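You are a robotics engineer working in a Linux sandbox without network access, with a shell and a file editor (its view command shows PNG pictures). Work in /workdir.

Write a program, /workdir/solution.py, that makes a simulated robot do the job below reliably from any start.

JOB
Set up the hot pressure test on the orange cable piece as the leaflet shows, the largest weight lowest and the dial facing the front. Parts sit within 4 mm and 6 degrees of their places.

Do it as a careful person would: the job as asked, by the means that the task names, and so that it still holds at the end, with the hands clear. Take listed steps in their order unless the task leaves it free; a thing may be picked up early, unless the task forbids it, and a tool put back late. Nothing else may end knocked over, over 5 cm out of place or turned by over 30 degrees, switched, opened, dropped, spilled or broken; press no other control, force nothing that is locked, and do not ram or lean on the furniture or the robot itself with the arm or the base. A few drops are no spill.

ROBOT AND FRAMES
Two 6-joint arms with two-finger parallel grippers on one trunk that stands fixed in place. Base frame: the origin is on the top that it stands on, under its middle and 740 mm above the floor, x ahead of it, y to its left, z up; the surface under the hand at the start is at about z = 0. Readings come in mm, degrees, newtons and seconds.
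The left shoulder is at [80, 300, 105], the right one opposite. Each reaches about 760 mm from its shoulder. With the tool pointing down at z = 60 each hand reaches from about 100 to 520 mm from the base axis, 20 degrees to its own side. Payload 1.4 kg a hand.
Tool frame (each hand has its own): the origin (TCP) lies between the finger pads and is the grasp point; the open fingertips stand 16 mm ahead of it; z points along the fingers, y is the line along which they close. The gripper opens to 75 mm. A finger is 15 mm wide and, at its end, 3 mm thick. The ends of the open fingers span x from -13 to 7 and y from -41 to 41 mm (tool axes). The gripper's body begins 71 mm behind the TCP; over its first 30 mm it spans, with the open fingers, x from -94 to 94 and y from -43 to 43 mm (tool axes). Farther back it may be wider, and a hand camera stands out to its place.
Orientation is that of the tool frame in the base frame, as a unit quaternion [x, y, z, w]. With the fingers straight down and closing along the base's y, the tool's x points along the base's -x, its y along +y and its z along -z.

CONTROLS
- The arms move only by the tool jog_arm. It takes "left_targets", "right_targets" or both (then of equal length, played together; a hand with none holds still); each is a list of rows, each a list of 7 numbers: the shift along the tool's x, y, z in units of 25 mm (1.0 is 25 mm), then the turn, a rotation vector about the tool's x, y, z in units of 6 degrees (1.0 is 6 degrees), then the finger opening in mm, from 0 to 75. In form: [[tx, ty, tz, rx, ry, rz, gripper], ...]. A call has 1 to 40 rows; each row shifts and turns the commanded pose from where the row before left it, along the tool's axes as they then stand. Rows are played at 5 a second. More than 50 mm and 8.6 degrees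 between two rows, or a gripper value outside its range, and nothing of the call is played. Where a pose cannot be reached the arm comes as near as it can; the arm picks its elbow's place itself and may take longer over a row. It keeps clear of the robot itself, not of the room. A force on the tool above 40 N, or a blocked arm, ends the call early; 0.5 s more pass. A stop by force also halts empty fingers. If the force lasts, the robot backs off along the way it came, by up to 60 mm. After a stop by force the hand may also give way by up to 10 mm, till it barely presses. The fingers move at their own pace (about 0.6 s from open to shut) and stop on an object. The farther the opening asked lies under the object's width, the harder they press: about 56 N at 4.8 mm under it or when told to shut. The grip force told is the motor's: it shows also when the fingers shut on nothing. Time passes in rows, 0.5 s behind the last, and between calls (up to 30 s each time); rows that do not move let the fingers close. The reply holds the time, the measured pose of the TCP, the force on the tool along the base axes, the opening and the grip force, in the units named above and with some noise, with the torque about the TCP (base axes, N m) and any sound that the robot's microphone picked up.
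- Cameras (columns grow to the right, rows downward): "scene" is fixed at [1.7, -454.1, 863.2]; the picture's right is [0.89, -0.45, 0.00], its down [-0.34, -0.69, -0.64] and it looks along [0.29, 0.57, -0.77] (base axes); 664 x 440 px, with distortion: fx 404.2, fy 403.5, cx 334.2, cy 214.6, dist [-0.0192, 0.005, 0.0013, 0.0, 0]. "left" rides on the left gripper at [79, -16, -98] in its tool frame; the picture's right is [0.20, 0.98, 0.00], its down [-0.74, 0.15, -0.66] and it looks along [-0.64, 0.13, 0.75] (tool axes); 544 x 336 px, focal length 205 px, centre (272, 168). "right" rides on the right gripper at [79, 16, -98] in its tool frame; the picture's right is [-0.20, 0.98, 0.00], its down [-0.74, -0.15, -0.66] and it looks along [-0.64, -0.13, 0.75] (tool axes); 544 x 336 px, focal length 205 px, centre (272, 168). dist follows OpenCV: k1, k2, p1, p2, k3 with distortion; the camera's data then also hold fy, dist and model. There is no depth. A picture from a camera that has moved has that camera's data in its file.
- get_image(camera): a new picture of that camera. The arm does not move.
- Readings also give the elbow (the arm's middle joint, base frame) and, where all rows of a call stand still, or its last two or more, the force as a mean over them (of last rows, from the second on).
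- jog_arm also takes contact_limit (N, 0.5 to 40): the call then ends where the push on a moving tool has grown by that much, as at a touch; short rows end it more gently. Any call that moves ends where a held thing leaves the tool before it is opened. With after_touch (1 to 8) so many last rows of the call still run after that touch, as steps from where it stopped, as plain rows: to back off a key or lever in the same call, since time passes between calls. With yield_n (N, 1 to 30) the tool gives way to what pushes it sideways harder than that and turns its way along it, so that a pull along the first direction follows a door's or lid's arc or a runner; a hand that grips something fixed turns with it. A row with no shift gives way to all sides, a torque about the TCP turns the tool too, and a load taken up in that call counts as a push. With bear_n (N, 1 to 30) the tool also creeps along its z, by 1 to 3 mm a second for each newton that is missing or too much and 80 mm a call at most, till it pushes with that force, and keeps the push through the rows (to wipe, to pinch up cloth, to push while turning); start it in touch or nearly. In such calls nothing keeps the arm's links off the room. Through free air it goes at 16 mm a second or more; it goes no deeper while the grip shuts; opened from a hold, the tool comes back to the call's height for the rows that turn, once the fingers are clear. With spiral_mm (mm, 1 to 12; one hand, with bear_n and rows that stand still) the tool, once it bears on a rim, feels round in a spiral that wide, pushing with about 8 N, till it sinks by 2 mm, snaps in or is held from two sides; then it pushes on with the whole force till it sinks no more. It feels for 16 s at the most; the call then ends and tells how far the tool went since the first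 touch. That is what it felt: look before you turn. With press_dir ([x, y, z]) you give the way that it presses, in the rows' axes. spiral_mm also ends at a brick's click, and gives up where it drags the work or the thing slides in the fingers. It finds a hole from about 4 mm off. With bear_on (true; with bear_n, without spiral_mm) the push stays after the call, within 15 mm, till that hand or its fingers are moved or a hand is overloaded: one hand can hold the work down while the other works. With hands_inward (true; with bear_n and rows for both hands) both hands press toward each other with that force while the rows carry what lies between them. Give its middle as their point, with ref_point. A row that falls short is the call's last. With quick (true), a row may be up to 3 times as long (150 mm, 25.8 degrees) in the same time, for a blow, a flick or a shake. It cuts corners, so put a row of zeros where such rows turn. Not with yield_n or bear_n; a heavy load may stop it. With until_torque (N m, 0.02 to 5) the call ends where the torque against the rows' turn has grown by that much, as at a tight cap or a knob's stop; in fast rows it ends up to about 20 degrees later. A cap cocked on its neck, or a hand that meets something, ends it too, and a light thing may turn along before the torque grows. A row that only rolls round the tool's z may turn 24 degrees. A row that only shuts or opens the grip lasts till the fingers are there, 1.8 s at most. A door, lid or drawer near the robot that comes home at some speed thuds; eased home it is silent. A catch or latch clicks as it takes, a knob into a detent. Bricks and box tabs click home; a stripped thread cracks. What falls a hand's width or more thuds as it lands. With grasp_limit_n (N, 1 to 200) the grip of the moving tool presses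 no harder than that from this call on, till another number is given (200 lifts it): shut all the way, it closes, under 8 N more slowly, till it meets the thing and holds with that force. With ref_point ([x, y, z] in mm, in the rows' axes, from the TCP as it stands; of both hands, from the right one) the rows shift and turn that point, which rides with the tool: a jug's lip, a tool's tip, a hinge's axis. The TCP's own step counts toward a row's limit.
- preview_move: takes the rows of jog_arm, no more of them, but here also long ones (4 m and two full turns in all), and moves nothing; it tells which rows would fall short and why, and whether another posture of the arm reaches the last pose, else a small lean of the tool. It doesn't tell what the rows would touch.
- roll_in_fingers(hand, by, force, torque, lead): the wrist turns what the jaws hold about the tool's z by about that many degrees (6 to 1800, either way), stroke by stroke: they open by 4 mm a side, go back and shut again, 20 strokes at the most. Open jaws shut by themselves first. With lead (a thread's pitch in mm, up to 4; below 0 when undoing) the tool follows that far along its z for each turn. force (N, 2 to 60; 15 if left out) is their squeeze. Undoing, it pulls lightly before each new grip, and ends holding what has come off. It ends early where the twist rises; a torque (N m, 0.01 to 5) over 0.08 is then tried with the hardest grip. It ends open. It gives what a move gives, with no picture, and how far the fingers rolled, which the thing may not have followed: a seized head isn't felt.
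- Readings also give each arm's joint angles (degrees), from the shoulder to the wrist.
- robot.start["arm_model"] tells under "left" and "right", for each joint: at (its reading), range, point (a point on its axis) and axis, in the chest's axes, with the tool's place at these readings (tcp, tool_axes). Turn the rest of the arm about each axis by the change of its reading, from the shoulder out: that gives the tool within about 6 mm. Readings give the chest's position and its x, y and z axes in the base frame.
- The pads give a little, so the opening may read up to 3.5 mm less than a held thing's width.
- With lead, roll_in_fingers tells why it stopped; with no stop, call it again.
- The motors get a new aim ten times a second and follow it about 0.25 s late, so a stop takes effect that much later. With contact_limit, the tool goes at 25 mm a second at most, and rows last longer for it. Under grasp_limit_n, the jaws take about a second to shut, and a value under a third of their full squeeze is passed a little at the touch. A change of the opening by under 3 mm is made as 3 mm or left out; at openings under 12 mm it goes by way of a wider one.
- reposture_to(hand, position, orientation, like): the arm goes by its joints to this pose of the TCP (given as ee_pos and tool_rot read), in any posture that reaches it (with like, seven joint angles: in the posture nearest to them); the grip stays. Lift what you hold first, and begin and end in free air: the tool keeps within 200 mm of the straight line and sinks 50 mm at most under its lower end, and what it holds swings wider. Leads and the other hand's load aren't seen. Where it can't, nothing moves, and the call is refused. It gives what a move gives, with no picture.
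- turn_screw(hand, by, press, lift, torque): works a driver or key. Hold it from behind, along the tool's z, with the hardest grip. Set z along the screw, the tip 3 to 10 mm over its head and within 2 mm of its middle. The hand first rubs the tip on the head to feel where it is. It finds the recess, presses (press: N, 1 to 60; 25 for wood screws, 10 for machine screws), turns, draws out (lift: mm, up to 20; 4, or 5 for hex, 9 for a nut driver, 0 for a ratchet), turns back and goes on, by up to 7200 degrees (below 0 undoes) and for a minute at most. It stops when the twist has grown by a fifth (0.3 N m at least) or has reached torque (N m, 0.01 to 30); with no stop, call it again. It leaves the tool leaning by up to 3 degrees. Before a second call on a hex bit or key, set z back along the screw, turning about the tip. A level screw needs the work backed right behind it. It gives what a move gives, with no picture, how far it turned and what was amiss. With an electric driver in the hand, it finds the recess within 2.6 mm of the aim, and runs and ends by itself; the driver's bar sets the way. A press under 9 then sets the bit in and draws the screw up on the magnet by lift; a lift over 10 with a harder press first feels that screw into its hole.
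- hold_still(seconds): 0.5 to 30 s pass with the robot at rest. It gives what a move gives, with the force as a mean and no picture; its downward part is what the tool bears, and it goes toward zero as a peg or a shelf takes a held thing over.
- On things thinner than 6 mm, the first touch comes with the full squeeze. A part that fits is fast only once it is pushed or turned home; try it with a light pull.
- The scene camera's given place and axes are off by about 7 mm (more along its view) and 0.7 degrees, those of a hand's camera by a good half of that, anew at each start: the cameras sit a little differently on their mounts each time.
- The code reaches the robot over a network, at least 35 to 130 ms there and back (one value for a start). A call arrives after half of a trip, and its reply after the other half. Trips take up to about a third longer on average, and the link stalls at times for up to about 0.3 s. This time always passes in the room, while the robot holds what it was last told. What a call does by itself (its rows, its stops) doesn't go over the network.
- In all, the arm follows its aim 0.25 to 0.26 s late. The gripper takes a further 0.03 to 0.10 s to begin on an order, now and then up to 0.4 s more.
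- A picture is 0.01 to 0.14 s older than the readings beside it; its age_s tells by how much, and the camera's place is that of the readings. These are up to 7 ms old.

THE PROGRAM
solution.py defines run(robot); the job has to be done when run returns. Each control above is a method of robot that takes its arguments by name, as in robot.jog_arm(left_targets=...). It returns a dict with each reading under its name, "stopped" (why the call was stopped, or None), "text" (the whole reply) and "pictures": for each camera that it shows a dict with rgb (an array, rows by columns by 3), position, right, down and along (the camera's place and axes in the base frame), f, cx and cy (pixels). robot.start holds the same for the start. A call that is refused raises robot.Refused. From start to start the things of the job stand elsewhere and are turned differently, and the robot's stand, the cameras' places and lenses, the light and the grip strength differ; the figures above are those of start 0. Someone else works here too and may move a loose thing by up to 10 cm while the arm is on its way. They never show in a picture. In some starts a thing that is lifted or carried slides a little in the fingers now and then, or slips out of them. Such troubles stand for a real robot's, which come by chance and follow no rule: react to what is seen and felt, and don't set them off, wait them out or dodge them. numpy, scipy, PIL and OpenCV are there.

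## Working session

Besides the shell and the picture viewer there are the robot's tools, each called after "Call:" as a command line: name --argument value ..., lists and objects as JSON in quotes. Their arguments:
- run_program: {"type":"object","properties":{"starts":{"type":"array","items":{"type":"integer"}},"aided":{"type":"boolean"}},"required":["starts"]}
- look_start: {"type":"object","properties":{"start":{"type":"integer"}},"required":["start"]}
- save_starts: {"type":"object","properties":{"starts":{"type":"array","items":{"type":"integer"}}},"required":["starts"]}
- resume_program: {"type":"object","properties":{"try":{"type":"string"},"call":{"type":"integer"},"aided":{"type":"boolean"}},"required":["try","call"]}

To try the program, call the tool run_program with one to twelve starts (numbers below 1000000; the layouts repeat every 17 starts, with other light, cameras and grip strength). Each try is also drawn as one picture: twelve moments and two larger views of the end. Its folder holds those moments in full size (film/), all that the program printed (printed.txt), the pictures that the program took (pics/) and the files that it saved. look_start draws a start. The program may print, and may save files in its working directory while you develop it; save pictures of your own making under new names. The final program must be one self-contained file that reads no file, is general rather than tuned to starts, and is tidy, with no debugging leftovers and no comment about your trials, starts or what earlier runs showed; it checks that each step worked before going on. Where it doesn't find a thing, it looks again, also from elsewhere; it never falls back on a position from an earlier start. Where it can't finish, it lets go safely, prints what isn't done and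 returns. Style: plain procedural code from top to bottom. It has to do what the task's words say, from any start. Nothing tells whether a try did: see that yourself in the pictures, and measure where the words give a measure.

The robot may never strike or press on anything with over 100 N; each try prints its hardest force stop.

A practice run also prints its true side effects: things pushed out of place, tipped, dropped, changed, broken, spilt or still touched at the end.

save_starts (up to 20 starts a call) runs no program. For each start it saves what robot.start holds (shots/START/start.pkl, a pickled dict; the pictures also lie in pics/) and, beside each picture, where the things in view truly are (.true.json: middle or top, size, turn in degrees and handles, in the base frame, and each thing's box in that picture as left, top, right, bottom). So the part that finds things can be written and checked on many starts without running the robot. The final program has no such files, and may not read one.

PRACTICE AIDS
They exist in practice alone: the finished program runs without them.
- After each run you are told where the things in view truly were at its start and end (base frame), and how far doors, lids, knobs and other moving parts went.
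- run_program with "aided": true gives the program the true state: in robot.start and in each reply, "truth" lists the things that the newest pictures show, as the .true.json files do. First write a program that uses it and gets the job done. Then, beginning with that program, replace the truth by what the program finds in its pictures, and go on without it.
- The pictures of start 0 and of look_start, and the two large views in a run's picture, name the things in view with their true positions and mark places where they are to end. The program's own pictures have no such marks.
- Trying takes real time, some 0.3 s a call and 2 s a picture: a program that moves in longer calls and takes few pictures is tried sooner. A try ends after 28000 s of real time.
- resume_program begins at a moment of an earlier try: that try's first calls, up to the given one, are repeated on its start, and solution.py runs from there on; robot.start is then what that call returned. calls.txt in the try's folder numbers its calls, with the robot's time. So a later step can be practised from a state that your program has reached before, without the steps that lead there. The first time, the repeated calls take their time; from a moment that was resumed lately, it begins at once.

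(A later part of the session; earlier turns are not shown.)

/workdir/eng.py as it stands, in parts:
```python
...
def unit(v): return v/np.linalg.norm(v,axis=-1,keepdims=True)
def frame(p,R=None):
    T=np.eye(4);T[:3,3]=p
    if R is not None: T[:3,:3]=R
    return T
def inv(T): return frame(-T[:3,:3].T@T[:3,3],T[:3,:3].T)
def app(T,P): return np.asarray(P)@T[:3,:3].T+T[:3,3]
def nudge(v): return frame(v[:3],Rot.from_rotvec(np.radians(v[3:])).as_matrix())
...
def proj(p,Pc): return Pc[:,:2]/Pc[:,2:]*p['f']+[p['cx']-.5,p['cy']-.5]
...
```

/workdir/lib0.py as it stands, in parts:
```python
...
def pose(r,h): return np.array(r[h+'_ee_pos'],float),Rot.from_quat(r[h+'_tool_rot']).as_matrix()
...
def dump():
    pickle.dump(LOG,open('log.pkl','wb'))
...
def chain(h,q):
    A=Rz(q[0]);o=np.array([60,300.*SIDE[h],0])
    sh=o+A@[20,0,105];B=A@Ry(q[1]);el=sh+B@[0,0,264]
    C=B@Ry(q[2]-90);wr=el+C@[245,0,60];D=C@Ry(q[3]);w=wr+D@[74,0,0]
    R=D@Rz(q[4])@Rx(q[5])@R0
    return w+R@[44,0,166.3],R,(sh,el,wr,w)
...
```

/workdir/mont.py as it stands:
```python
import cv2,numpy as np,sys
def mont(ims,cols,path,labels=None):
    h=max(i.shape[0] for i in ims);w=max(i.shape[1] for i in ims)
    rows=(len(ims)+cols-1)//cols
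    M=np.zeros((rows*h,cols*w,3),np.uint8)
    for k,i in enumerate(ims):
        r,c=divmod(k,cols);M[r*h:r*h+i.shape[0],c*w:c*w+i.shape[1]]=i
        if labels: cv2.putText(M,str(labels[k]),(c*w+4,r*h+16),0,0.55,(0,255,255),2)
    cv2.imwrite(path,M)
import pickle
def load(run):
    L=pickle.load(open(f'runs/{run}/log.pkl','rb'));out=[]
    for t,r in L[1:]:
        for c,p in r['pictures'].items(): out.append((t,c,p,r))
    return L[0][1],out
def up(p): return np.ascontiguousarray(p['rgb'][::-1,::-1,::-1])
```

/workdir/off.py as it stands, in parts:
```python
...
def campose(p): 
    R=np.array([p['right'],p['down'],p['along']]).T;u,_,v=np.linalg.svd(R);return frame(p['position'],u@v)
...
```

View /workdir/v/a.png

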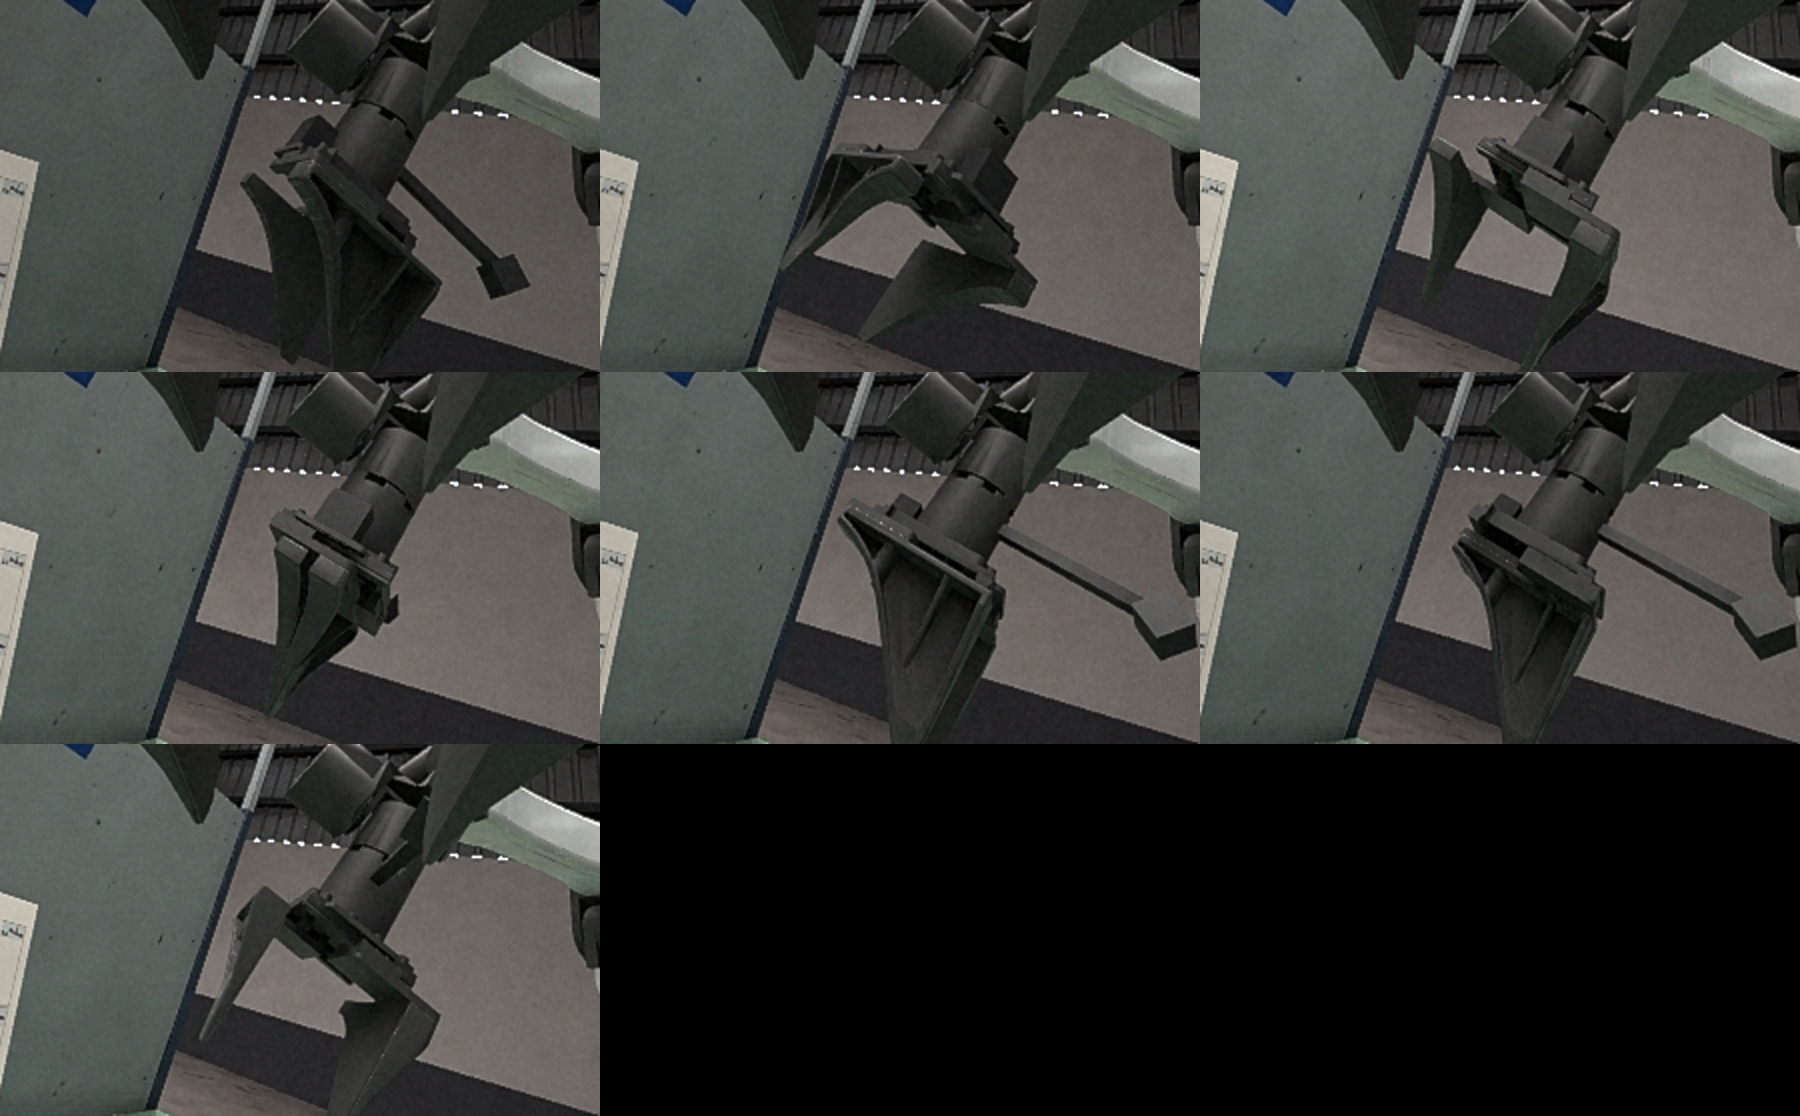

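```bash
cd /workdir && python - <<'E'
from mont import *
st,L=load('005_start0')
print([(t,c,round(r.get(c+'_finger_gap',0),1)) for t,c,p,r in L[-6:]])
ims=[]
for t,c,p,r in (L[-4],L[-2]):
    im=(np.clip(p['rgb'][130:300,100:400]/255.*2.2,0,1)**.8*255).astype(np.uint8)[...,::-1]
    im=cv2.resize(im,None,fx=5,fy=5,interpolation=cv2.INTER_CUBIC)
    ims.append(im)
mont(ims,1,'v/a.png')
E
```

```text
[('grip', 'right', 75.0), ('grip', 'right', 75.0), ('fing', 'left', 52.0), ('fing', 'left', 30.0), ('fing', 'left', 10.0), ('fing', 'left', 0.0)]
```

View /workdir/v/a.png

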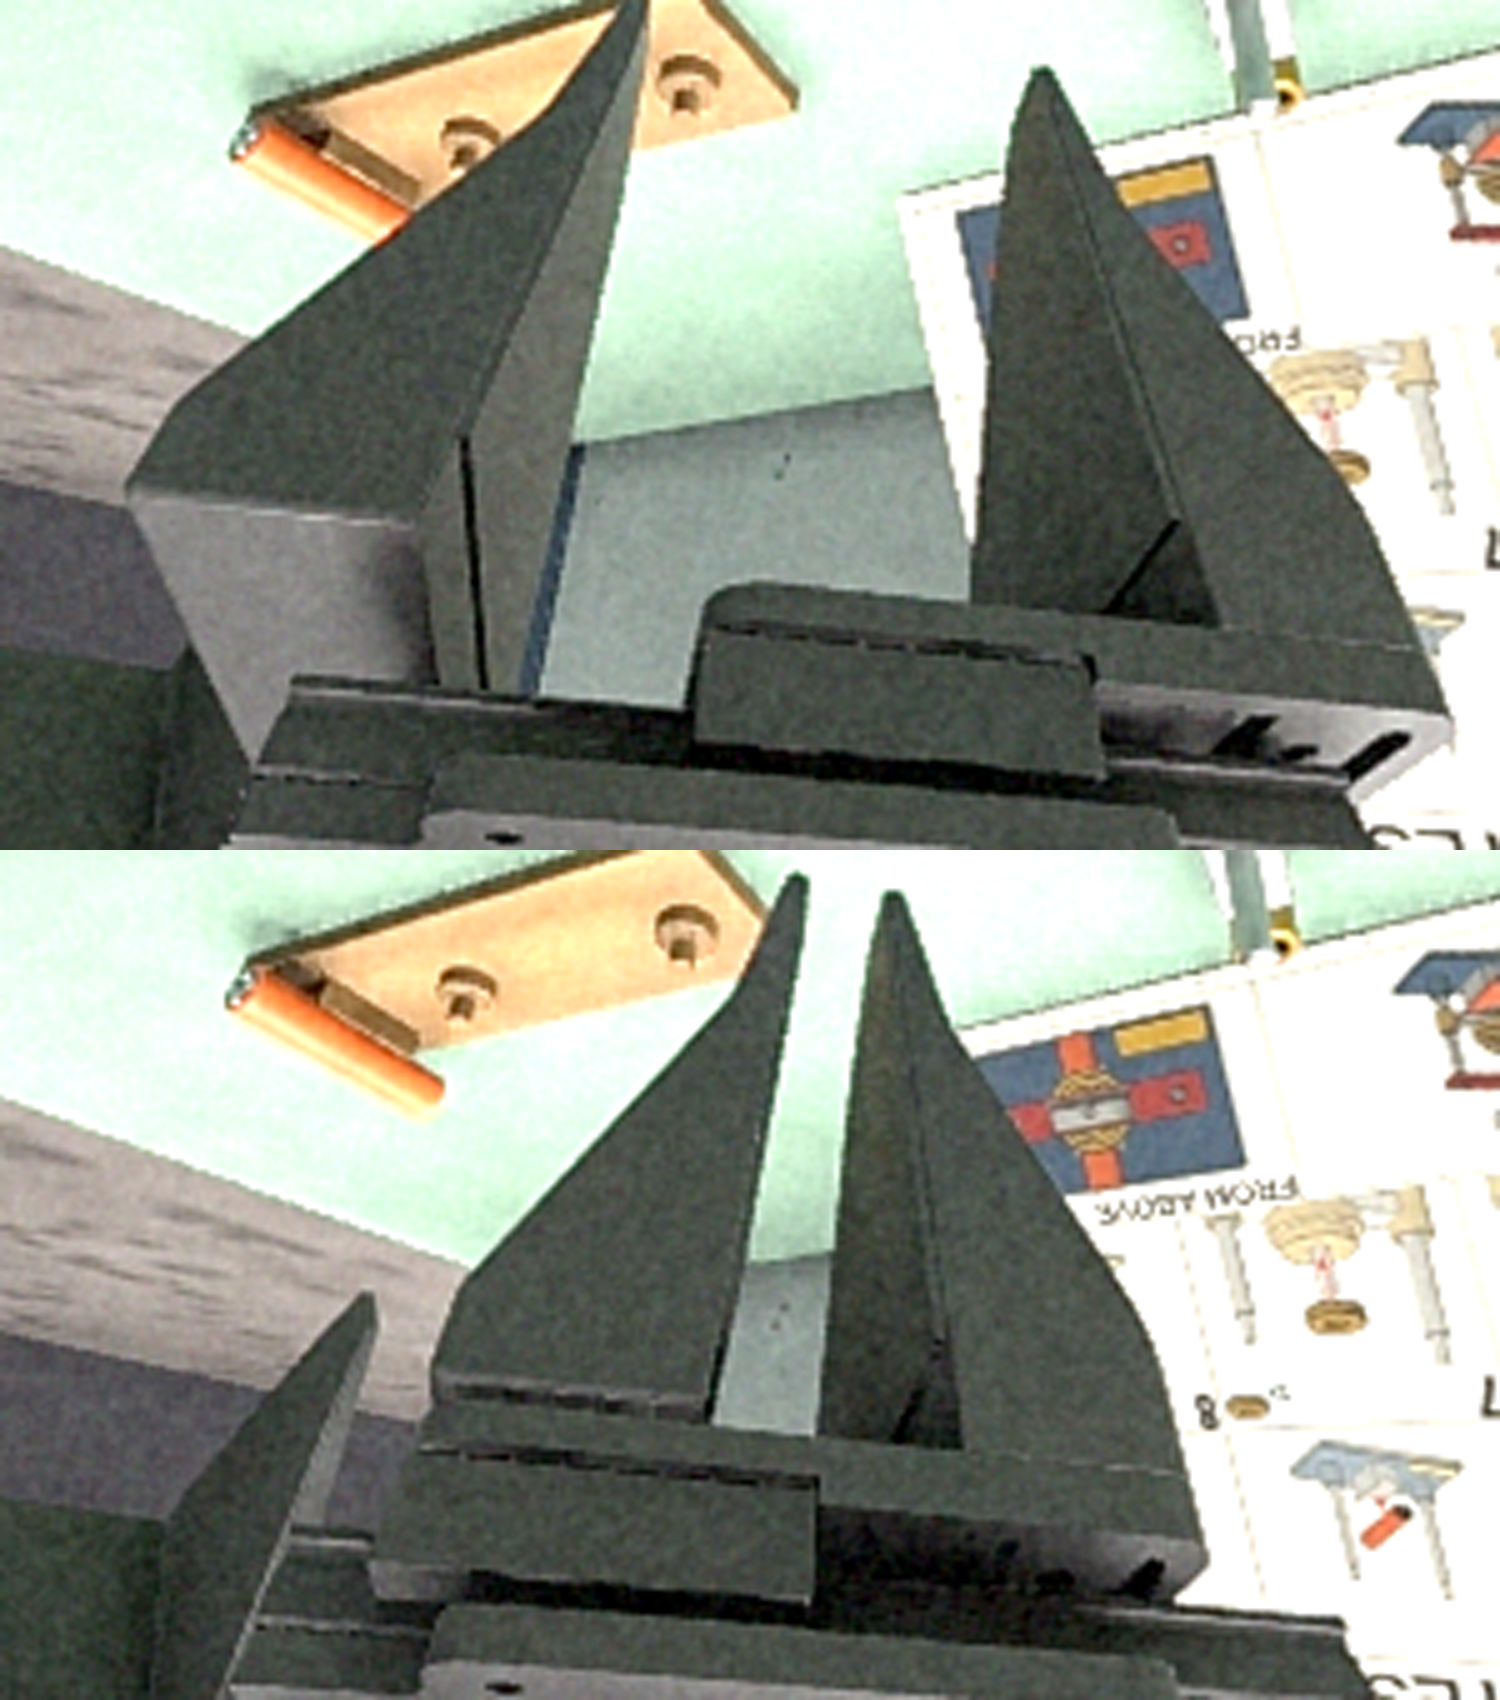

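Call:
run_program --starts '[0]' --aided true

```text
start 0: the program ran to its end; ended at 101 s after 87 calls; force stops 0; side effects: none; picture: runs/010_start0/film.png
truly, at the start (base frame, mm): guide rod middle [388.0, 454.0, 83.0], turned -104.0 degrees; guide rod middle [376.0, 406.0, 83.0], turned -104.0 degrees; cable test piece middle [412.0, -302.0, 31.0], turned -7.0 degrees; load yoke middle [469.0, 67.0, 37.0], turned 174.0 degrees; large ring weight middle [165.0, -126.0, 6.0], turned -69.0 degrees; medium ring weight middle [286.0, -73.0, 5.0], turned -113.0 degrees; small ring weight middle [140.0, -208.0, 4.0], turned -76.0 degrees; gauge bridge middle [153.0, 290.0, 11.0], turned -78.0 degrees; dent gauge middle [394.0, 265.0, 10.0], turned -35.0 degrees; drilled plywood holder middle [373.0, 396.0, 24.0], turned -104.0 degrees; plywood yoke rest middle [423.0, -215.0, 17.0], turned -97.0 degrees; pressure rig base middle [300.0, 80.0, 22.0], turned -90.0 degrees; leaflet middle [669.0, 93.0, 133.0], turned -92.0 degrees
truly, at the end (base frame, mm): guide rod middle [376.0, 406.0, 83.0], turned -104.0 degrees; cable test piece middle [412.0, -302.0, 31.0], turned -7.0 degrees; load yoke middle [469.0, 67.0, 37.0], turned 174.0 degrees; large ring weight middle [165.0, -126.0, 6.0], turned -69.0 degrees; medium ring weight middle [286.0, -73.0, 5.0], turned -113.0 degrees; gauge bridge middle [153.0, 290.0, 11.0], turned -78.0 degrees; dent gauge middle [394.0, 265.0, 10.0], turned -35.0 degrees; plywood yoke rest middle [423.0, -215.0, 17.0], turned -97.0 degrees; drilled plywood holder middle [373.0, 396.0, 24.0], turned -104.0 degrees; pressure rig base middle [300.0, 80.0, 22.0], turned -90.0 degrees; leaflet middle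 [669.0, 93.0, 133.0], turned -92.0 degrees
0 [46.37  0.28 88.24 66.48 -0.58  1.24]
-100 [ 46.37   0.28  88.24  66.48  -0.58 -98.76]
-50 [ 46.37   0.28  88.24  66.48  -0.58 -48.76]
-50 [ 46.37   0.28  88.24  66.48  -0.58 -48.76]
40 [46.37  0.28 88.24 66.48 -0.58 41.24]
40 [46.37  0.28 88.24 66.48 -0.58 41.24]
100 [ 46.37   0.28  88.24  66.48  -0.58 101.24]
```

```bash
cd /workdir && cat > t7.py <<'E'
from off import *
st,L=load('005_start0')
p,r=L[-4][2:];C=inv(frame(*pose(r,'left')))@campose(p);print(C)
st2,L2=load('008_start1')
for t,c,p2,r2 in L2[:8:4]: print(c,p2['f'],p2['cx'],p2['cy'],p2.get('dist'),'\n',np.array2string(inv(frame(*pose(r2,c)))@campose(p2),precision=4))
u=lambda X,Y:(100+X/5-.4,130+Y/5-.4);u0=lambda X,Y:(70+X/4.69-.5,110+Y/4.69-.5)
O={'tip':[(52,1,u(1042,68)),(10,1,u(893,42)),(10,-1,u(798,25)),(75,-1,u0(659,76)),(75,1,u0(1193,171))],
'knee1':[(52,1,u(1125,212)),(10,1,u(950,175)),(52,-1,u(553,103)),(10,-1,u(730,152)),(75,-1,u0(550,183)),(75,1,u0(1282,305))],
'knee2':[(52,1,u(1335,465)),(10,1,u(1130,440)),(52,-1,u(180,398)),(10,-1,u(468,425)),(75,-1,u0(155,452)),(75,1,u0(1500,548))],
'knee3':[(52,1,u(1368,515)),(10,1,u(1155,495)),(52,-1,u(125,490)),(10,-1,u(432,520)),(75,-1,u0(90,537)),(75,1,u0(1530,590))],
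'inner':[(52,-1,u(420,520)),(10,-1,u(712,555)),(75,-1,u0(375,571))],
'kink':[(52,1,u(1013,125)),(10,1,u(868,100)),(75,1,u0(1165,220)),(75,-1,u0(665,140))],
'plate':[(52,1,u(1450,718)),(10,1,u(1207,715)),(75,1,u0(1628,780))]}
def res(x):
    Cc=C@nudge(x[:6]);o=[x[:3]/3,x[3:6]/1]
    for k,n in enumerate(O):
        X=x[6+3*k:9+3*k]
        for g,s,uv in O[n]: o.append((proj(p,app(inv(Cc),[[X[0],s*(g/2+X[1]),X[2]]]))[0]-uv)/.5)
    return np.concatenate(o)
s=least_squares(res,np.r_[np.zeros(6),[0,5,-30]*len(O)],loss='soft_l1');print(s.x[:6]);print(dict(zip(O,s.x[6:].reshape(-1,3))));print(s.fun[6:]*.5)
D=pickle.load(open('runs/010_start0/fr.pkl','rb'));q0=D[2][0]
for q,m,f in D: print('%5.2f'%(q-q0)[0],m-q0,np.array(f))
E
python t7.py
```

```text
[[  0.2   -0.74  -0.64  78.59]
 [  0.98   0.15   0.13 -15.25]
 [ -0.    -0.66   0.75 -98.23]
 [  0.     0.     0.     1.  ]]
left 205.1 272.0 168.0 None 
 [[  0.2038  -0.7399  -0.641   78.9191]
 [  0.979    0.154    0.1336 -16.8225]
 [ -0.0001  -0.6548   0.7558 -98.1107]
 [  0.       0.       0.       1.    ]]
right 205.1 272.0 168.0 None 
 [[ -0.2005  -0.7402  -0.6418  78.1394]
 [  0.9797  -0.1513  -0.1316  16.6776]
 [  0.0003  -0.6551   0.7555 -97.4077]
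 [  0.       0.       0.       1.    ]]
[-14.11  -0.46  -0.4   -0.32   8.55   1.23]
{'tip': array([15.29,  0.17,  4.17]), 'knee1': array([ 13.79,   4.87, -18.03]), 'knee2': array([ -0.23,  29.37, -42.07]), 'knee3': array([ -1.88,  31.12, -48.71]), 'inner': array([  4.22,   9.57, -54.79]), 'kink': array([13.6 , -5.93, -6.25]), 'plate': array([ 15.88,  10.44, -74.34])}
[-0.15  0.22 -2.04 -0.24  0.24  0.17 -8.78 -1.33  0.15  0.35  0.1  -2.25  0.16  0.16 -0.15  3.17  7.71 -0.45 -2.68  1.14 -0.48 -2.26  0.48  1.07  8.05  3.92
  1.22 -0.34 -0.24 -2.13 -0.01  0.78 -5.37 -1.59  0.78  3.87  9.22  6.38  1.06 -2.01 -0.43 -5.38  0.15 -0.02 -4.55  1.93  0.89 -0.01 -0.17 -4.89 -0.33  1.04
 -0.28 -0.34 -5.59 -0.86  1.44  0.66 -0.49  0.25  2.02 -0.04 -0.14  1.45 -0.49 -3.08]
 2.00 [2.26 1.5  1.5  1.76 1.44 1.98] [ 0.5 -1.4  0.2]
 1.00 [1.63 1.5  1.32 1.48 1.03 1.42] [-1.   1.3 -1.9]
 0.00 [0.39 0.11 0.7  0.33 0.09 0.2 ] [ 0.5 -0.3 -1.2]
-0.15 [0.18 0.08 0.33 0.17 0.04 0.1 ] [-1.3  0.4 -2. ]
-0.30 [ 0.06  0.13 -0.06  0.09 -0.22 -0.09] [1.1 0.5 0.2]
-0.45 [-0.2  -0.   -0.34 -0.08 -0.24 -0.26] [1.4 0.8 1.9]
-0.60 [-0.39  0.02 -0.38 -0.05 -0.16 -0.55] [-0.4 -0.5 -0.6]
-0.75 [-0.52 -0.24 -0.45 -0.51 -0.39 -0.52] [ 0.2  0.1 -1.3]
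-0.90 [-0.66 -0.41 -0.41 -0.56 -0.6  -0.69] [ 0.7  0.  -1.3]
-1.05 [-0.91 -0.53 -0.78 -0.76 -0.61 -0.97] [ 0.3  1.  -1. ]
-1.20 [-1.01 -0.73 -0.67 -0.87 -0.94 -1.16] [ 0.5  0.5 -0.9]
-1.35 [-1.27 -0.97 -0.94 -0.93 -0.99 -1.09] [ 0.3  0.3 -2.1]
-1.50 [-1.28 -1.01 -1.09 -1.29 -1.27 -1.29] [1.5 1.4 0.8]
-1.20 [-0.91 -1.16 -0.97 -1.11 -1.48 -1.09] [ 0.  -0.7 -1.2]
-1.05 [-0.75 -1.16 -0.94 -1.15 -1.44 -0.91] [0.6 0.1 0.1]
-0.90 [-0.76 -1.1  -1.01 -1.06 -1.28 -1.  ] [ 1.2 -0.9  1.2]
-0.75 [-0.73 -1.01 -0.96 -0.73 -1.25 -0.82] [ 1.2 -0.8  0.8]
-0.60 [-0.56 -0.97 -0.98 -0.68 -0.99 -0.48] [ 0.  -0.2  0.9]
-0.45 [-0.47 -0.81 -0.75 -0.63 -0.82 -0.46] [ 0.  -0.3  1.1]
-0.30 [-0.14 -0.7  -0.62 -0.66 -0.79 -0.12] [-1.7 -0.3 -0.2]
-0.15 [-0.12 -0.37 -0.14 -0.38 -0.26 -0.06] [-2.  -1.6 -1.7]
 0.00 [-0.01 -0.27 -0.02 -0.24 -0.35  0.02] [-2.1 -0.2 -2.1]
 0.15 [ 0.37 -0.05 -0.12  0.11 -0.41  0.42] [-2.2 -0.7 -2.5]
 0.30 [ 0.48  0.09 -0.04  0.2  -0.21  0.21] [ 0.3 -0.7  0.3]
 0.45 [ 0.58  0.13 -0.04  0.26 -0.13  0.44] [-1.2  0.4  1.2]
 0.60 [0.57 0.19 0.08 0.36 0.26 0.52] [ 0.6 -1.1  1.5]
 0.75 [0.62 0.66 0.25 0.65 0.28 0.71] [-0.3 -0.4  0.4]
 0.90 [0.93 0.7  0.71 0.73 0.32 0.81] [-0.4 -1.  -0.1]
 1.05 [1.2  0.72 0.85 0.97 0.53 1.23] [ 0.  -0.5  1. ]
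 1.20 [1.11 0.69 1.06 0.96 0.84 1.07] [ 0.1 -0.9  0.5]
 1.35 [1.31 0.8  1.38 0.86 0.94 1.42] [-1.  -1.2 -0.2]
 1.50 [1.45 1.11 1.33 1.21 1.38 1.52] [-0.8  0.2  0. ]
-2.00 [-1.59 -1.42 -1.67 -1.49 -1.92 -1.57] [1.5 0.8 0.2]
 2.00 [2.1  1.52 1.88 1.45 1.57 2.21] [ 2.  -0.2  2.1]
-1.50 [-1.13 -1.22 -0.83 -1.1  -1.45 -0.95] [-1.7  0.7 -2.3]
 1.50 [1.26 1.06 1.59 0.93 1.17 1.42] [-0.1 -0.8 -0.1]
-1.00 [-0.79 -0.56 -0.34 -0.6  -0.59 -0.7 ] [ 0.1  0.4 -2.2]
 1.00 [1.11 0.92 0.24 1.17 0.38 1.23] [-0.2 -0.7  1. ]
-0.80 [-0.35 -0.65 -0.33 -0.04 -0.79 -0.29] [ 2.2  0.5 -0.2]
 0.80 [ 1.22  0.16 -0.01  0.81  0.13  1.04] [-0.2  0.2  0. ]
-0.60 [ 0.06 -0.15 -0.31  0.37 -0.76  0.05] [ 1.3  0.9 -0.8]
 0.60 [ 0.95 -0.16  0.56  0.35  0.09  0.62] [1.1 0.2 1.7]
-0.40 [ 0.1  -0.25  0.36 -0.2  -0.18  0.07] [-1.7 -0.8 -2.2]
 0.40 [ 0.68 -0.16  0.35  0.13 -0.08  0.67] [-1.2 -0.7  0.1]
 0.00 [ 0.39 -0.23  0.38  0.07 -0.11  0.37] [-1.  -1.4 -2.3]
 0.50 [ 0.57 -0.11  0.41  0.24  0.11  0.61] [-1.1 -0.2 -0.2]
 1.00 [1.14 0.59 0.64 0.84 0.48 1.03] [ 0.3 -0.6  0.6]
 1.50 [1.42 0.99 1.29 1.2  1.11 1.57] [-1.3  0.1 -0.4]
 2.00 [2.08 1.29 2.03 1.58 1.35 2.16] [1.6 0.1 1.4]
 2.50 [2.6  2.02 2.38 2.28 2.24 2.32] [-0.1 -1.2  0.5]
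 3.00 [2.95 2.15 3.   2.45 2.73 2.62] [-1.2 -0.9  1. ]
 3.50 [3.53 2.79 3.33 3.17 2.87 3.44] [ 0.4 -0.1  0.9]
 4.00 [4.05 3.71 3.68 3.71 3.46 3.98] [ 0.  -1.2  2. ]
 4.50 [4.62 3.66 4.66 3.87 4.01 4.68] [1.  0.3 1.9]
 4.00 [4.34 3.85 4.52 3.99 3.97 4.39] [-1.9 -1.7 -1.3]
 3.00 [3.64 3.47 3.85 3.3  3.16 3.67] [-0.8 -0.3 -1.4]
 2.00 [2.4  2.16 2.68 2.13 2.09 2.35] [2.7 2.1 0.4]
 1.00 [1.18 1.26 1.65 1.48 1.35 1.38] [-0.6 -1.2 -1. ]
 0.00 [ 0.09  0.42  0.66  0.26  0.45 -0.04] [-0.6  0.  -1.6]
```

```bash
cd /workdir && cat >> t7.py <<'E'
print('----')
print({k:v for k,v in r.items() if k not in('pictures','truth','text','cmd')});print({k:v for k,v in p.items() if k!='rgb'})
for n in O:
    f=lambda X:np.concatenate([proj(p,app(inv(C),[[X[0],s*(g/2+X[1])+X[3],X[2]]]))[0]-uv for g,s,uv in O[n]]+[X[3:]*.1])
    s=least_squares(f,[0,5,-30,0]);print(n,s.x,s.fun)
P=np.array([chain('right',m)[0] for q,m,f in D]);Q=np.array([chain('right',q)[0] for q,m,f in D])
print(np.c_[Q-Q[2],P-Q][:32])
E
python t7.py | sed -n '/^----/,$p'
```

```text
----
{'stopped': None, 'time_s': 126.3, 'left_ee_pos': [299.6, 39.6, 177.0], 'left_tool_rot': [0.378, 0.909, -0.068, 0.162], 'left_wrist_force': [-0.3, 1.0, -0.7], 'left_mean force': [-0.42, 1.25, -0.42], 'left_torque': [-0.04, 0.0, -0.03], 'left_finger_gap': 52.0, 'left_gripper_force': 0.1, 'left_joint angles': [47.4, 10.0, 0.0, 81.7, 68.1, 90.7, 2.1], 'left_elbow': [103.9, 252.0, 364.9], 'right_ee_pos': [300.0, -120.2, 199.1], 'right_tool_rot': [-0.629, 0.629, 0.321, 0.326], 'right_wrist_force': [-1.7, 0.3, -1.1], 'right_mean force': [-1.85, 0.84, -1.54], 'right_torque': [-0.05, -0.02, 0.0], 'right_finger_gap': 75.0, 'right_gripper_force': 0.1, 'right_joint angles': [16.3, -10.7, 0.0, 106.3, 62.2, 38.8, -62.9], 'right_elbow': [32.0, -308.0, 364.0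], "left joints allow a turn about the tool's z of": [120.0, -120.0], 'chest position': [0.1, 0.1, 104.9], 'chest axes': [[1.0, 0.0, 0.0], [0.0, 1.0, 0.0], [0.0, 0.0, 1.0]], 'taken': ''}
{'position': array([212.9, 105.3, 242. ]), 'right': array([ 0.56,  0.82, -0.07]), 'down': array([ 0.44, -0.22,  0.87]), 'along': array([ 0.7 , -0.52, -0.49]), 'f': 205.1, 'cx': 272.0, 'cy': 168.0, 'age_s': 0.114}
tip [ 5.01  1.53 19.79 -1.94] [ 0.01 -0.12  0.17 -0.07  0.14  0.01 -0.18  0.29 -0.12 -0.14 -0.19]
knee1 [ 5.47  7.59 -7.93 -1.86] [-0.12 -1.29  0.53  0.71 -1.55  2.3   1.18 -1.51  0.2   0.57 -0.2  -0.96 -0.19]
knee2 [  6.69  22.71 -46.96  -5.36] [ 0.1   7.7  -2.93  7.4   1.06 -6.56 -0.91 -5.27  1.99 -7.1   0.39  6.72 -0.54]
knee3 [  5.81  23.6  -53.33  -5.42] [ -0.57  12.1   -3.93  11.02   1.25 -10.2   -1.03  -9.66   2.91 -10.39   0.88  12.06  -0.54]
inner [  7.36   6.85 -58.47  -0.  ] [-0.11  0.7   0.03 -0.21  0.07 -0.49 -0.  ]
kink [-3.27 -0.21 17.15 -2.06] [ 0.11 -0.27  0.   -0.1  -0.12  0.49  0.03 -0.11 -0.21]
plate [  4.1   22.23 -64.64  -0.  ] [ 0.71  1.42 -0.05 -2.46 -0.67  1.14 -0.  ]
[[-20.66  10.86 -20.11   2.75   0.73   4.71]
 [-10.1    5.66 -10.38  -4.21   2.23  -4.12]
 [  0.     0.     0.    -4.61   0.89  -4.3 ]
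 [  1.47  -0.89   1.61  -3.68   1.28  -3.81]
 [  2.93  -1.79   3.24  -2.84   1.38  -3.64]
 [  4.38  -2.7    4.88  -2.18   1.39  -3.08]
 [  5.81  -3.62   6.53  -3.22   1.41  -4.63]
 [  7.23  -4.55   8.2   -2.34   1.74  -4.3 ]
 [  8.64  -5.49   9.88  -3.35   1.28  -5.28]
 [ 10.04  -6.44  11.58  -2.25   1.43  -4.28]
 [ 11.42  -7.4   13.29  -3.23   0.79  -5.49]
 [ 12.79  -8.37  15.01  -3.2    0.67  -4.51]
 [ 14.15  -9.35  16.75  -2.36   1.35  -4.95]
 [ 11.42  -7.4   13.29  -1.33   0.39  -1.49]
 [ 10.04  -6.44  11.58  -0.25   0.53   0.12]
 [  8.64  -5.49   9.88   0.95  -0.12   1.72]
 [  7.23  -4.55   8.2    0.86  -1.16   2.4 ]
 [  5.81  -3.62   6.53   1.58  -0.29   3.97]
 [  4.38  -2.7    4.88   1.82  -0.61   3.52]
 [  2.93  -1.79   3.24   2.36   0.38   3.96]
 [  1.47  -0.89   1.61   0.72   0.18   1.19]
 [  0.     0.     0.     1.19  -0.71   1.6 ]
 [ -1.48   0.88  -1.6    1.07   0.11   2.4 ]
 [ -2.98   1.75  -3.18   1.67  -0.05   2.78]
 [ -4.48   2.61  -4.75   2.67  -0.11   4.15]
 [ -6.     3.45  -6.3    2.99  -0.16   4.7 ]
 [ -7.53   4.29  -7.84   2.92  -1.1    2.94]
 [ -9.07   5.12  -9.37   1.86  -1.02   1.97]
 [-10.61   5.93 -10.88   1.11  -0.24   2.58]
 [-12.17   6.74 -12.38   1.77  -1.05   3.18]
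 [-13.74   7.54 -13.86   2.04  -0.64   2.66]
 [-15.32   8.32 -15.33   1.82   0.07   2.73]]
```

```bash
cd /workdir && cat > fing.py <<'E'
from off import *
import glob
NOM=np.array([[0.2038,-0.7399,-0.641],[0.979,0.154,0.1336],[0,-0.6548,0.7558]])
data=[];cams={}
for run in sorted(glob.glob('runs/008_*'))+['runs/005_start0']:
    st,L=load(run[5:])
    for t,c,p,r in L:
        if c=='scene' or (run.endswith('start0') and t!='fing' and len([d for d in data if d[0]==(run,c)])>3): continue
        C=inv(frame(*pose(r,c)))@campose(p);q=dict(p)
        if c=='right':
            M=np.diag([1.,-1,1,1]);C=M@C@np.diag([-1.,1,1,1]);q['rgb']=np.ascontiguousarray(p['rgb'][:,::-1])
        cams.setdefault((run,c),[]).append(C);data.append(((run,c),q,r[c+'_finger_gap']))
keys=list(cams)
for k in keys[:6]: print(np.mean([C[:3,3] for C in cams[k]],0),np.std([C[:3,3] for C in cams[k]],0),np.degrees(np.mean([Rot.from_matrix(NOM.T@C[:3,:3]).as_rotvec() for C in cams[k]],0)))
print(np.mean([C for k in keys for C in cams[k]],0).round(4).tolist())
C0=np.mean([C for k in keys for C in cams[k]],0);u_,_,v_=np.linalg.svd(C0[:3,:3]);C0[:3,:3]=u_@v_
# vertices: x, out, z ; chain from far base over the tip to outer base
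V0={-1:[[-55,0,-45],[-3,0,14],[4,0,17],[4,2.5,17],[5,6,-8],[12,22,-45]],1:[[-55,0,-45],[-3,0,14],[4,0,17],[4,2.5,17],[5,6,-8],[1,24,-49]]}
SEG=[(0,1,.1,.9,14),(1,2,.25,.75,2),(2,3,.5,.5,1),(3,4,.15,.85,6),(4,5,.12,.9,14)]
def pts(V,g):
    P=[];T=[]
    for s,W in zip((-1,1),V):
        W=np.c_[W[:,0],s*(g/2+W[:,1]),W[:,2]]
        for a,b,t0,t1,n in SEG:
            P.append(W[a]+np.outer(np.linspace(t0,t1,n),W[b]-W[a]));T.append(np.tile(unit(W[b]-W[a])*s,(n,1)))
    return np.vstack(P),np.vstack(T)
def dark_edge(p,uv,n,reach):
    if 'lin' not in p: p['lin']=cv2.GaussianBlur(p['rgb'].astype(np.float32).mean(2),(0,0),.6)
    o=np.arange(-reach-2,reach+2.1,.5);xy=(uv[:,None]+o[None,:,None]*n[:,None]).astype(np.float32)
    f=cv2.remap(p['lin'],xy[...,0],xy[...,1],cv2.INTER_CUBIC);g=f[:,2:]-f[:,:-2];o=o[1:-1]
    sc=g[:,1:-1]/(f[:,:-4]+20)*(g[:,1:-1]>=g[:,2:])*(g[:,1:-1]>=g[:,:-2]);j=sc.argmax(1)+1;i=np.arange(len(uv));a,b,c=g[i,j-1],g[i,j],g[i,j+1]
    return o[j]+.25*np.clip((a-c)/np.minimum(a-2*b+c,-1e-6),-1,1),np.maximum(b,0)*(sc.max(1)>0)
V=np.array([V0[-1],V0[1]],float);Vp=V.copy();X={k:np.zeros(6) for k in keys}
def uvn(V,k,x,p,g):
    P,T=pts(V,g);Ci=inv(C0@nudge(x));uv=proj(p,app(Ci,P));t=unit(proj(p,app(Ci,P+.1*T))-uv);return uv,t[:,::-1]*[1,-1]*SG
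SG=-1
k,p,g=data[0];uv,n=uvn(V,k,X[k],p,g);SG*=np.sign(n[0,0])
for it,reach in enumerate((10,8,6,4,3,3,2,2,2,2)):
    N=36+6*len(keys);H=np.zeros((N,N));b=np.zeros(N);R=[]
    for k,p,g in data:
        uv,n=uvn(V,k,X[k],p,g);d,s=dark_edge(p,uv,n,reach);w=s*s/(s*s+100)/(1+(d/(reach/3))**2)/.3**2/4
        J=np.zeros((len(d),N))
        for j in range(36): e=np.zeros(36);e[j]=.01;J[:,j]=((uvn(V+e.reshape(V.shape),k,X[k],p,g)[0]-uv)*n).sum(1)*100
        for j in range(6): J[:,36+6*keys.index(k)+j]=((uvn(V,k,X[k]+np.eye(6)[j]*.01,p,g)[0]-uv)*n).sum(1)*100
        H+=J.T@(J*w[:,None]);b+=J.T@(w*d);R.append(np.where(s>10,d,np.nan))
    sv=np.full(V.shape,4.);sv[:,:2,1]=.01;sv[:,:,2]=2
    if it<2: sv[:]=.01
    sg=np.r_[sv.ravel(),np.tile([2.5,2.5,2.5,.3,.3,.3],len(keys))];x0=np.r_[(V-Vp).ravel(),np.concatenate([X[k] for k in keys])]
    dx=np.linalg.solve(H+np.diag(sg**-2),b-x0/sg**2);V=V+dx[:36].reshape(V.shape)
    for i,k in enumerate(keys): X[k]=X[k]+dx[36+6*i:42+6*i]
    print(it,np.nanmedian(np.abs(R)))
print(V);print(np.nanmedian(R,0));A=np.array(list(X.values()));print(A,A.mean(0),A.std(0))
pickle.dump((V,C0,X),open('fing.pkl','wb'))
ims=[]
for k,p,g in [data[i] for i in (0,2,3,17,30,55)]:
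    im=cv2.resize(p['rgb'][110:290,100:420,::-1],None,fx=2.5,fy=2.5,interpolation=cv2.INTER_CUBIC)
    for u in uvn(V,k,X[k],p,g)[0]: cv2.circle(im,tuple((((u-[100,110])+.5)*2.5*16-8).round().astype(int)),16,(255,0,255),-1,cv2.LINE_AA,4)
    ims.append(im)
mont(ims,2,'v/a.png')
E
time python fing.py
```

```text
[ 78.78 -16.79 -98.06] [0.37 0.23 0.22] [-0.04 -0.02 -0.01]
[ 78.16 -16.31 -97.56] [0.15 0.45 0.22] [-0.05 -0.1   0.09]
[ 78.98 -16.03 -98.08] [0.33 0.48 0.21] [-0.15 -0.05  0.01]
[ 78.71 -15.7  -97.72] [0.3  0.27 0.17] [-0.14 -0.04  0.04]
[ 79.26 -16.58 -98.14] [0.36 0.58 0.09] [-0.12 -0.06  0.08]
[ 78.12 -16.09 -97.45] [0.4  0.39 0.23] [-0.12 -0.04  0.01]
[[0.2028, -0.7386, -0.643, 78.6929], [0.9792, 0.153, 0.1332, -16.1534], [0.0, -0.6566, 0.7542, -97.8658], [0.0, 0.0, 0.0, 1.0]]
0 3.5893282257020473
1 1.1325806677341461
2 0.9064511805772781
3 0.28979620337486267
4 0.15240134298801422
5 0.12416668236255646
6 0.1202060803771019
7 0.1158909872174263
8 0.11430206522345543
9 0.11527741700410843
[[[-38.94   0.01 -47.09]
  [ -9.06   0.     9.64]
  [  6.19   0.13  15.37]
  [  6.14   3.06  17.44]
  [  6.42   7.92 -10.82]
  [  6.51  22.18 -44.98]]

 [[-52.32   0.01 -45.46]
  [ -7.03   0.    16.69]
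  [  5.51  -0.28  16.4 ]
  [  6.45   2.16  17.01]
  [  6.63   6.91 -10.66]
  [  6.83  22.8  -49.12]]]
[-0.15 -0.17 -0.26 -0.13 -0.08 -0.07 -0.07  0.01 -0.02  0.08  0.1   0.11 -0.   -0.18 -0.02  0.04  0.    0.02 -0.   -0.01  0.01 -0.01  0.02 -0.03 -0.02 -0.01
  0.01  0.01 -0.01  0.01  0.01  0.02  0.    0.02 -0.02 -0.02 -0.02 -0.08 -0.09 -0.11 -0.05 -0.04 -0.01 -0.04  0.05  0.03  0.11  0.11  0.17 -0.06 -0.28  0.04
  0.   -0.03 -0.02  0.01 -0.01  0.01  0.01 -0.    0.   -0.03 -0.02 -0.   -0.01  0.   -0.02  0.01  0.02 -0.    0.    0.02  0.01 -0.01]
[[-1.83 -3.57 -3.46 -0.02 -0.05  0.38]
 [-1.12  2.37  3.01  0.04  0.56 -0.03]
 [-1.04  0.21 -3.39  0.24  0.19 -0.04]
 [-3.36  0.29  1.79 -0.09  0.   -0.02]
 [ 2.36 -0.11  0.63 -0.08 -0.21  0.19]
 [ 1.97  1.4   5.29 -0.03 -0.17  0.05]
 [-1.65 -1.7  -0.8   0.01 -0.08  0.14]
 [-0.09  0.53 -0.2   0.2   0.07 -0.19]
 [ 2.46 -6.14  2.79 -0.05 -0.23  0.22]
 [-0.7  -1.32  3.23  0.05 -0.09 -0.6 ]
 [-2.57  1.37  4.6   0.04 -0.1  -0.19]
 [ 2.01 -5.07 -4.9   0.32  0.26 -0.05]
 [-1.94 -0.39  2.59 -0.09  0.61  0.19]
 [-3.11  2.2  12.02 -0.12 -0.35 -0.07]
 [-0.7  -2.2  -7.83 -0.03  0.09 -0.14]
 [ 0.21 -0.74 -1.94  0.16 -0.16  0.08]
 [-5.6  -1.32 -5.46 -0.06  0.03 -0.4 ]
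 [ 2.71  1.71 -3.76 -0.17 -0.13 -0.07]
 [ 2.44  1.48  2.98 -0.07 -0.16  0.49]
 [-3.95  0.86  6.45 -0.19 -0.11  0.39]
 [ 3.13  2.67 -2.65  0.22 -0.27 -0.04]
 [-4.91 -0.67  5.9  -0.02  0.12  0.11]] [-0.69 -0.37  0.77  0.01 -0.01  0.02] [2.56 2.27 4.61 0.13 0.24 0.24]
real	0m25.265s
user	0m49.105s
sys	0m0.260s
```

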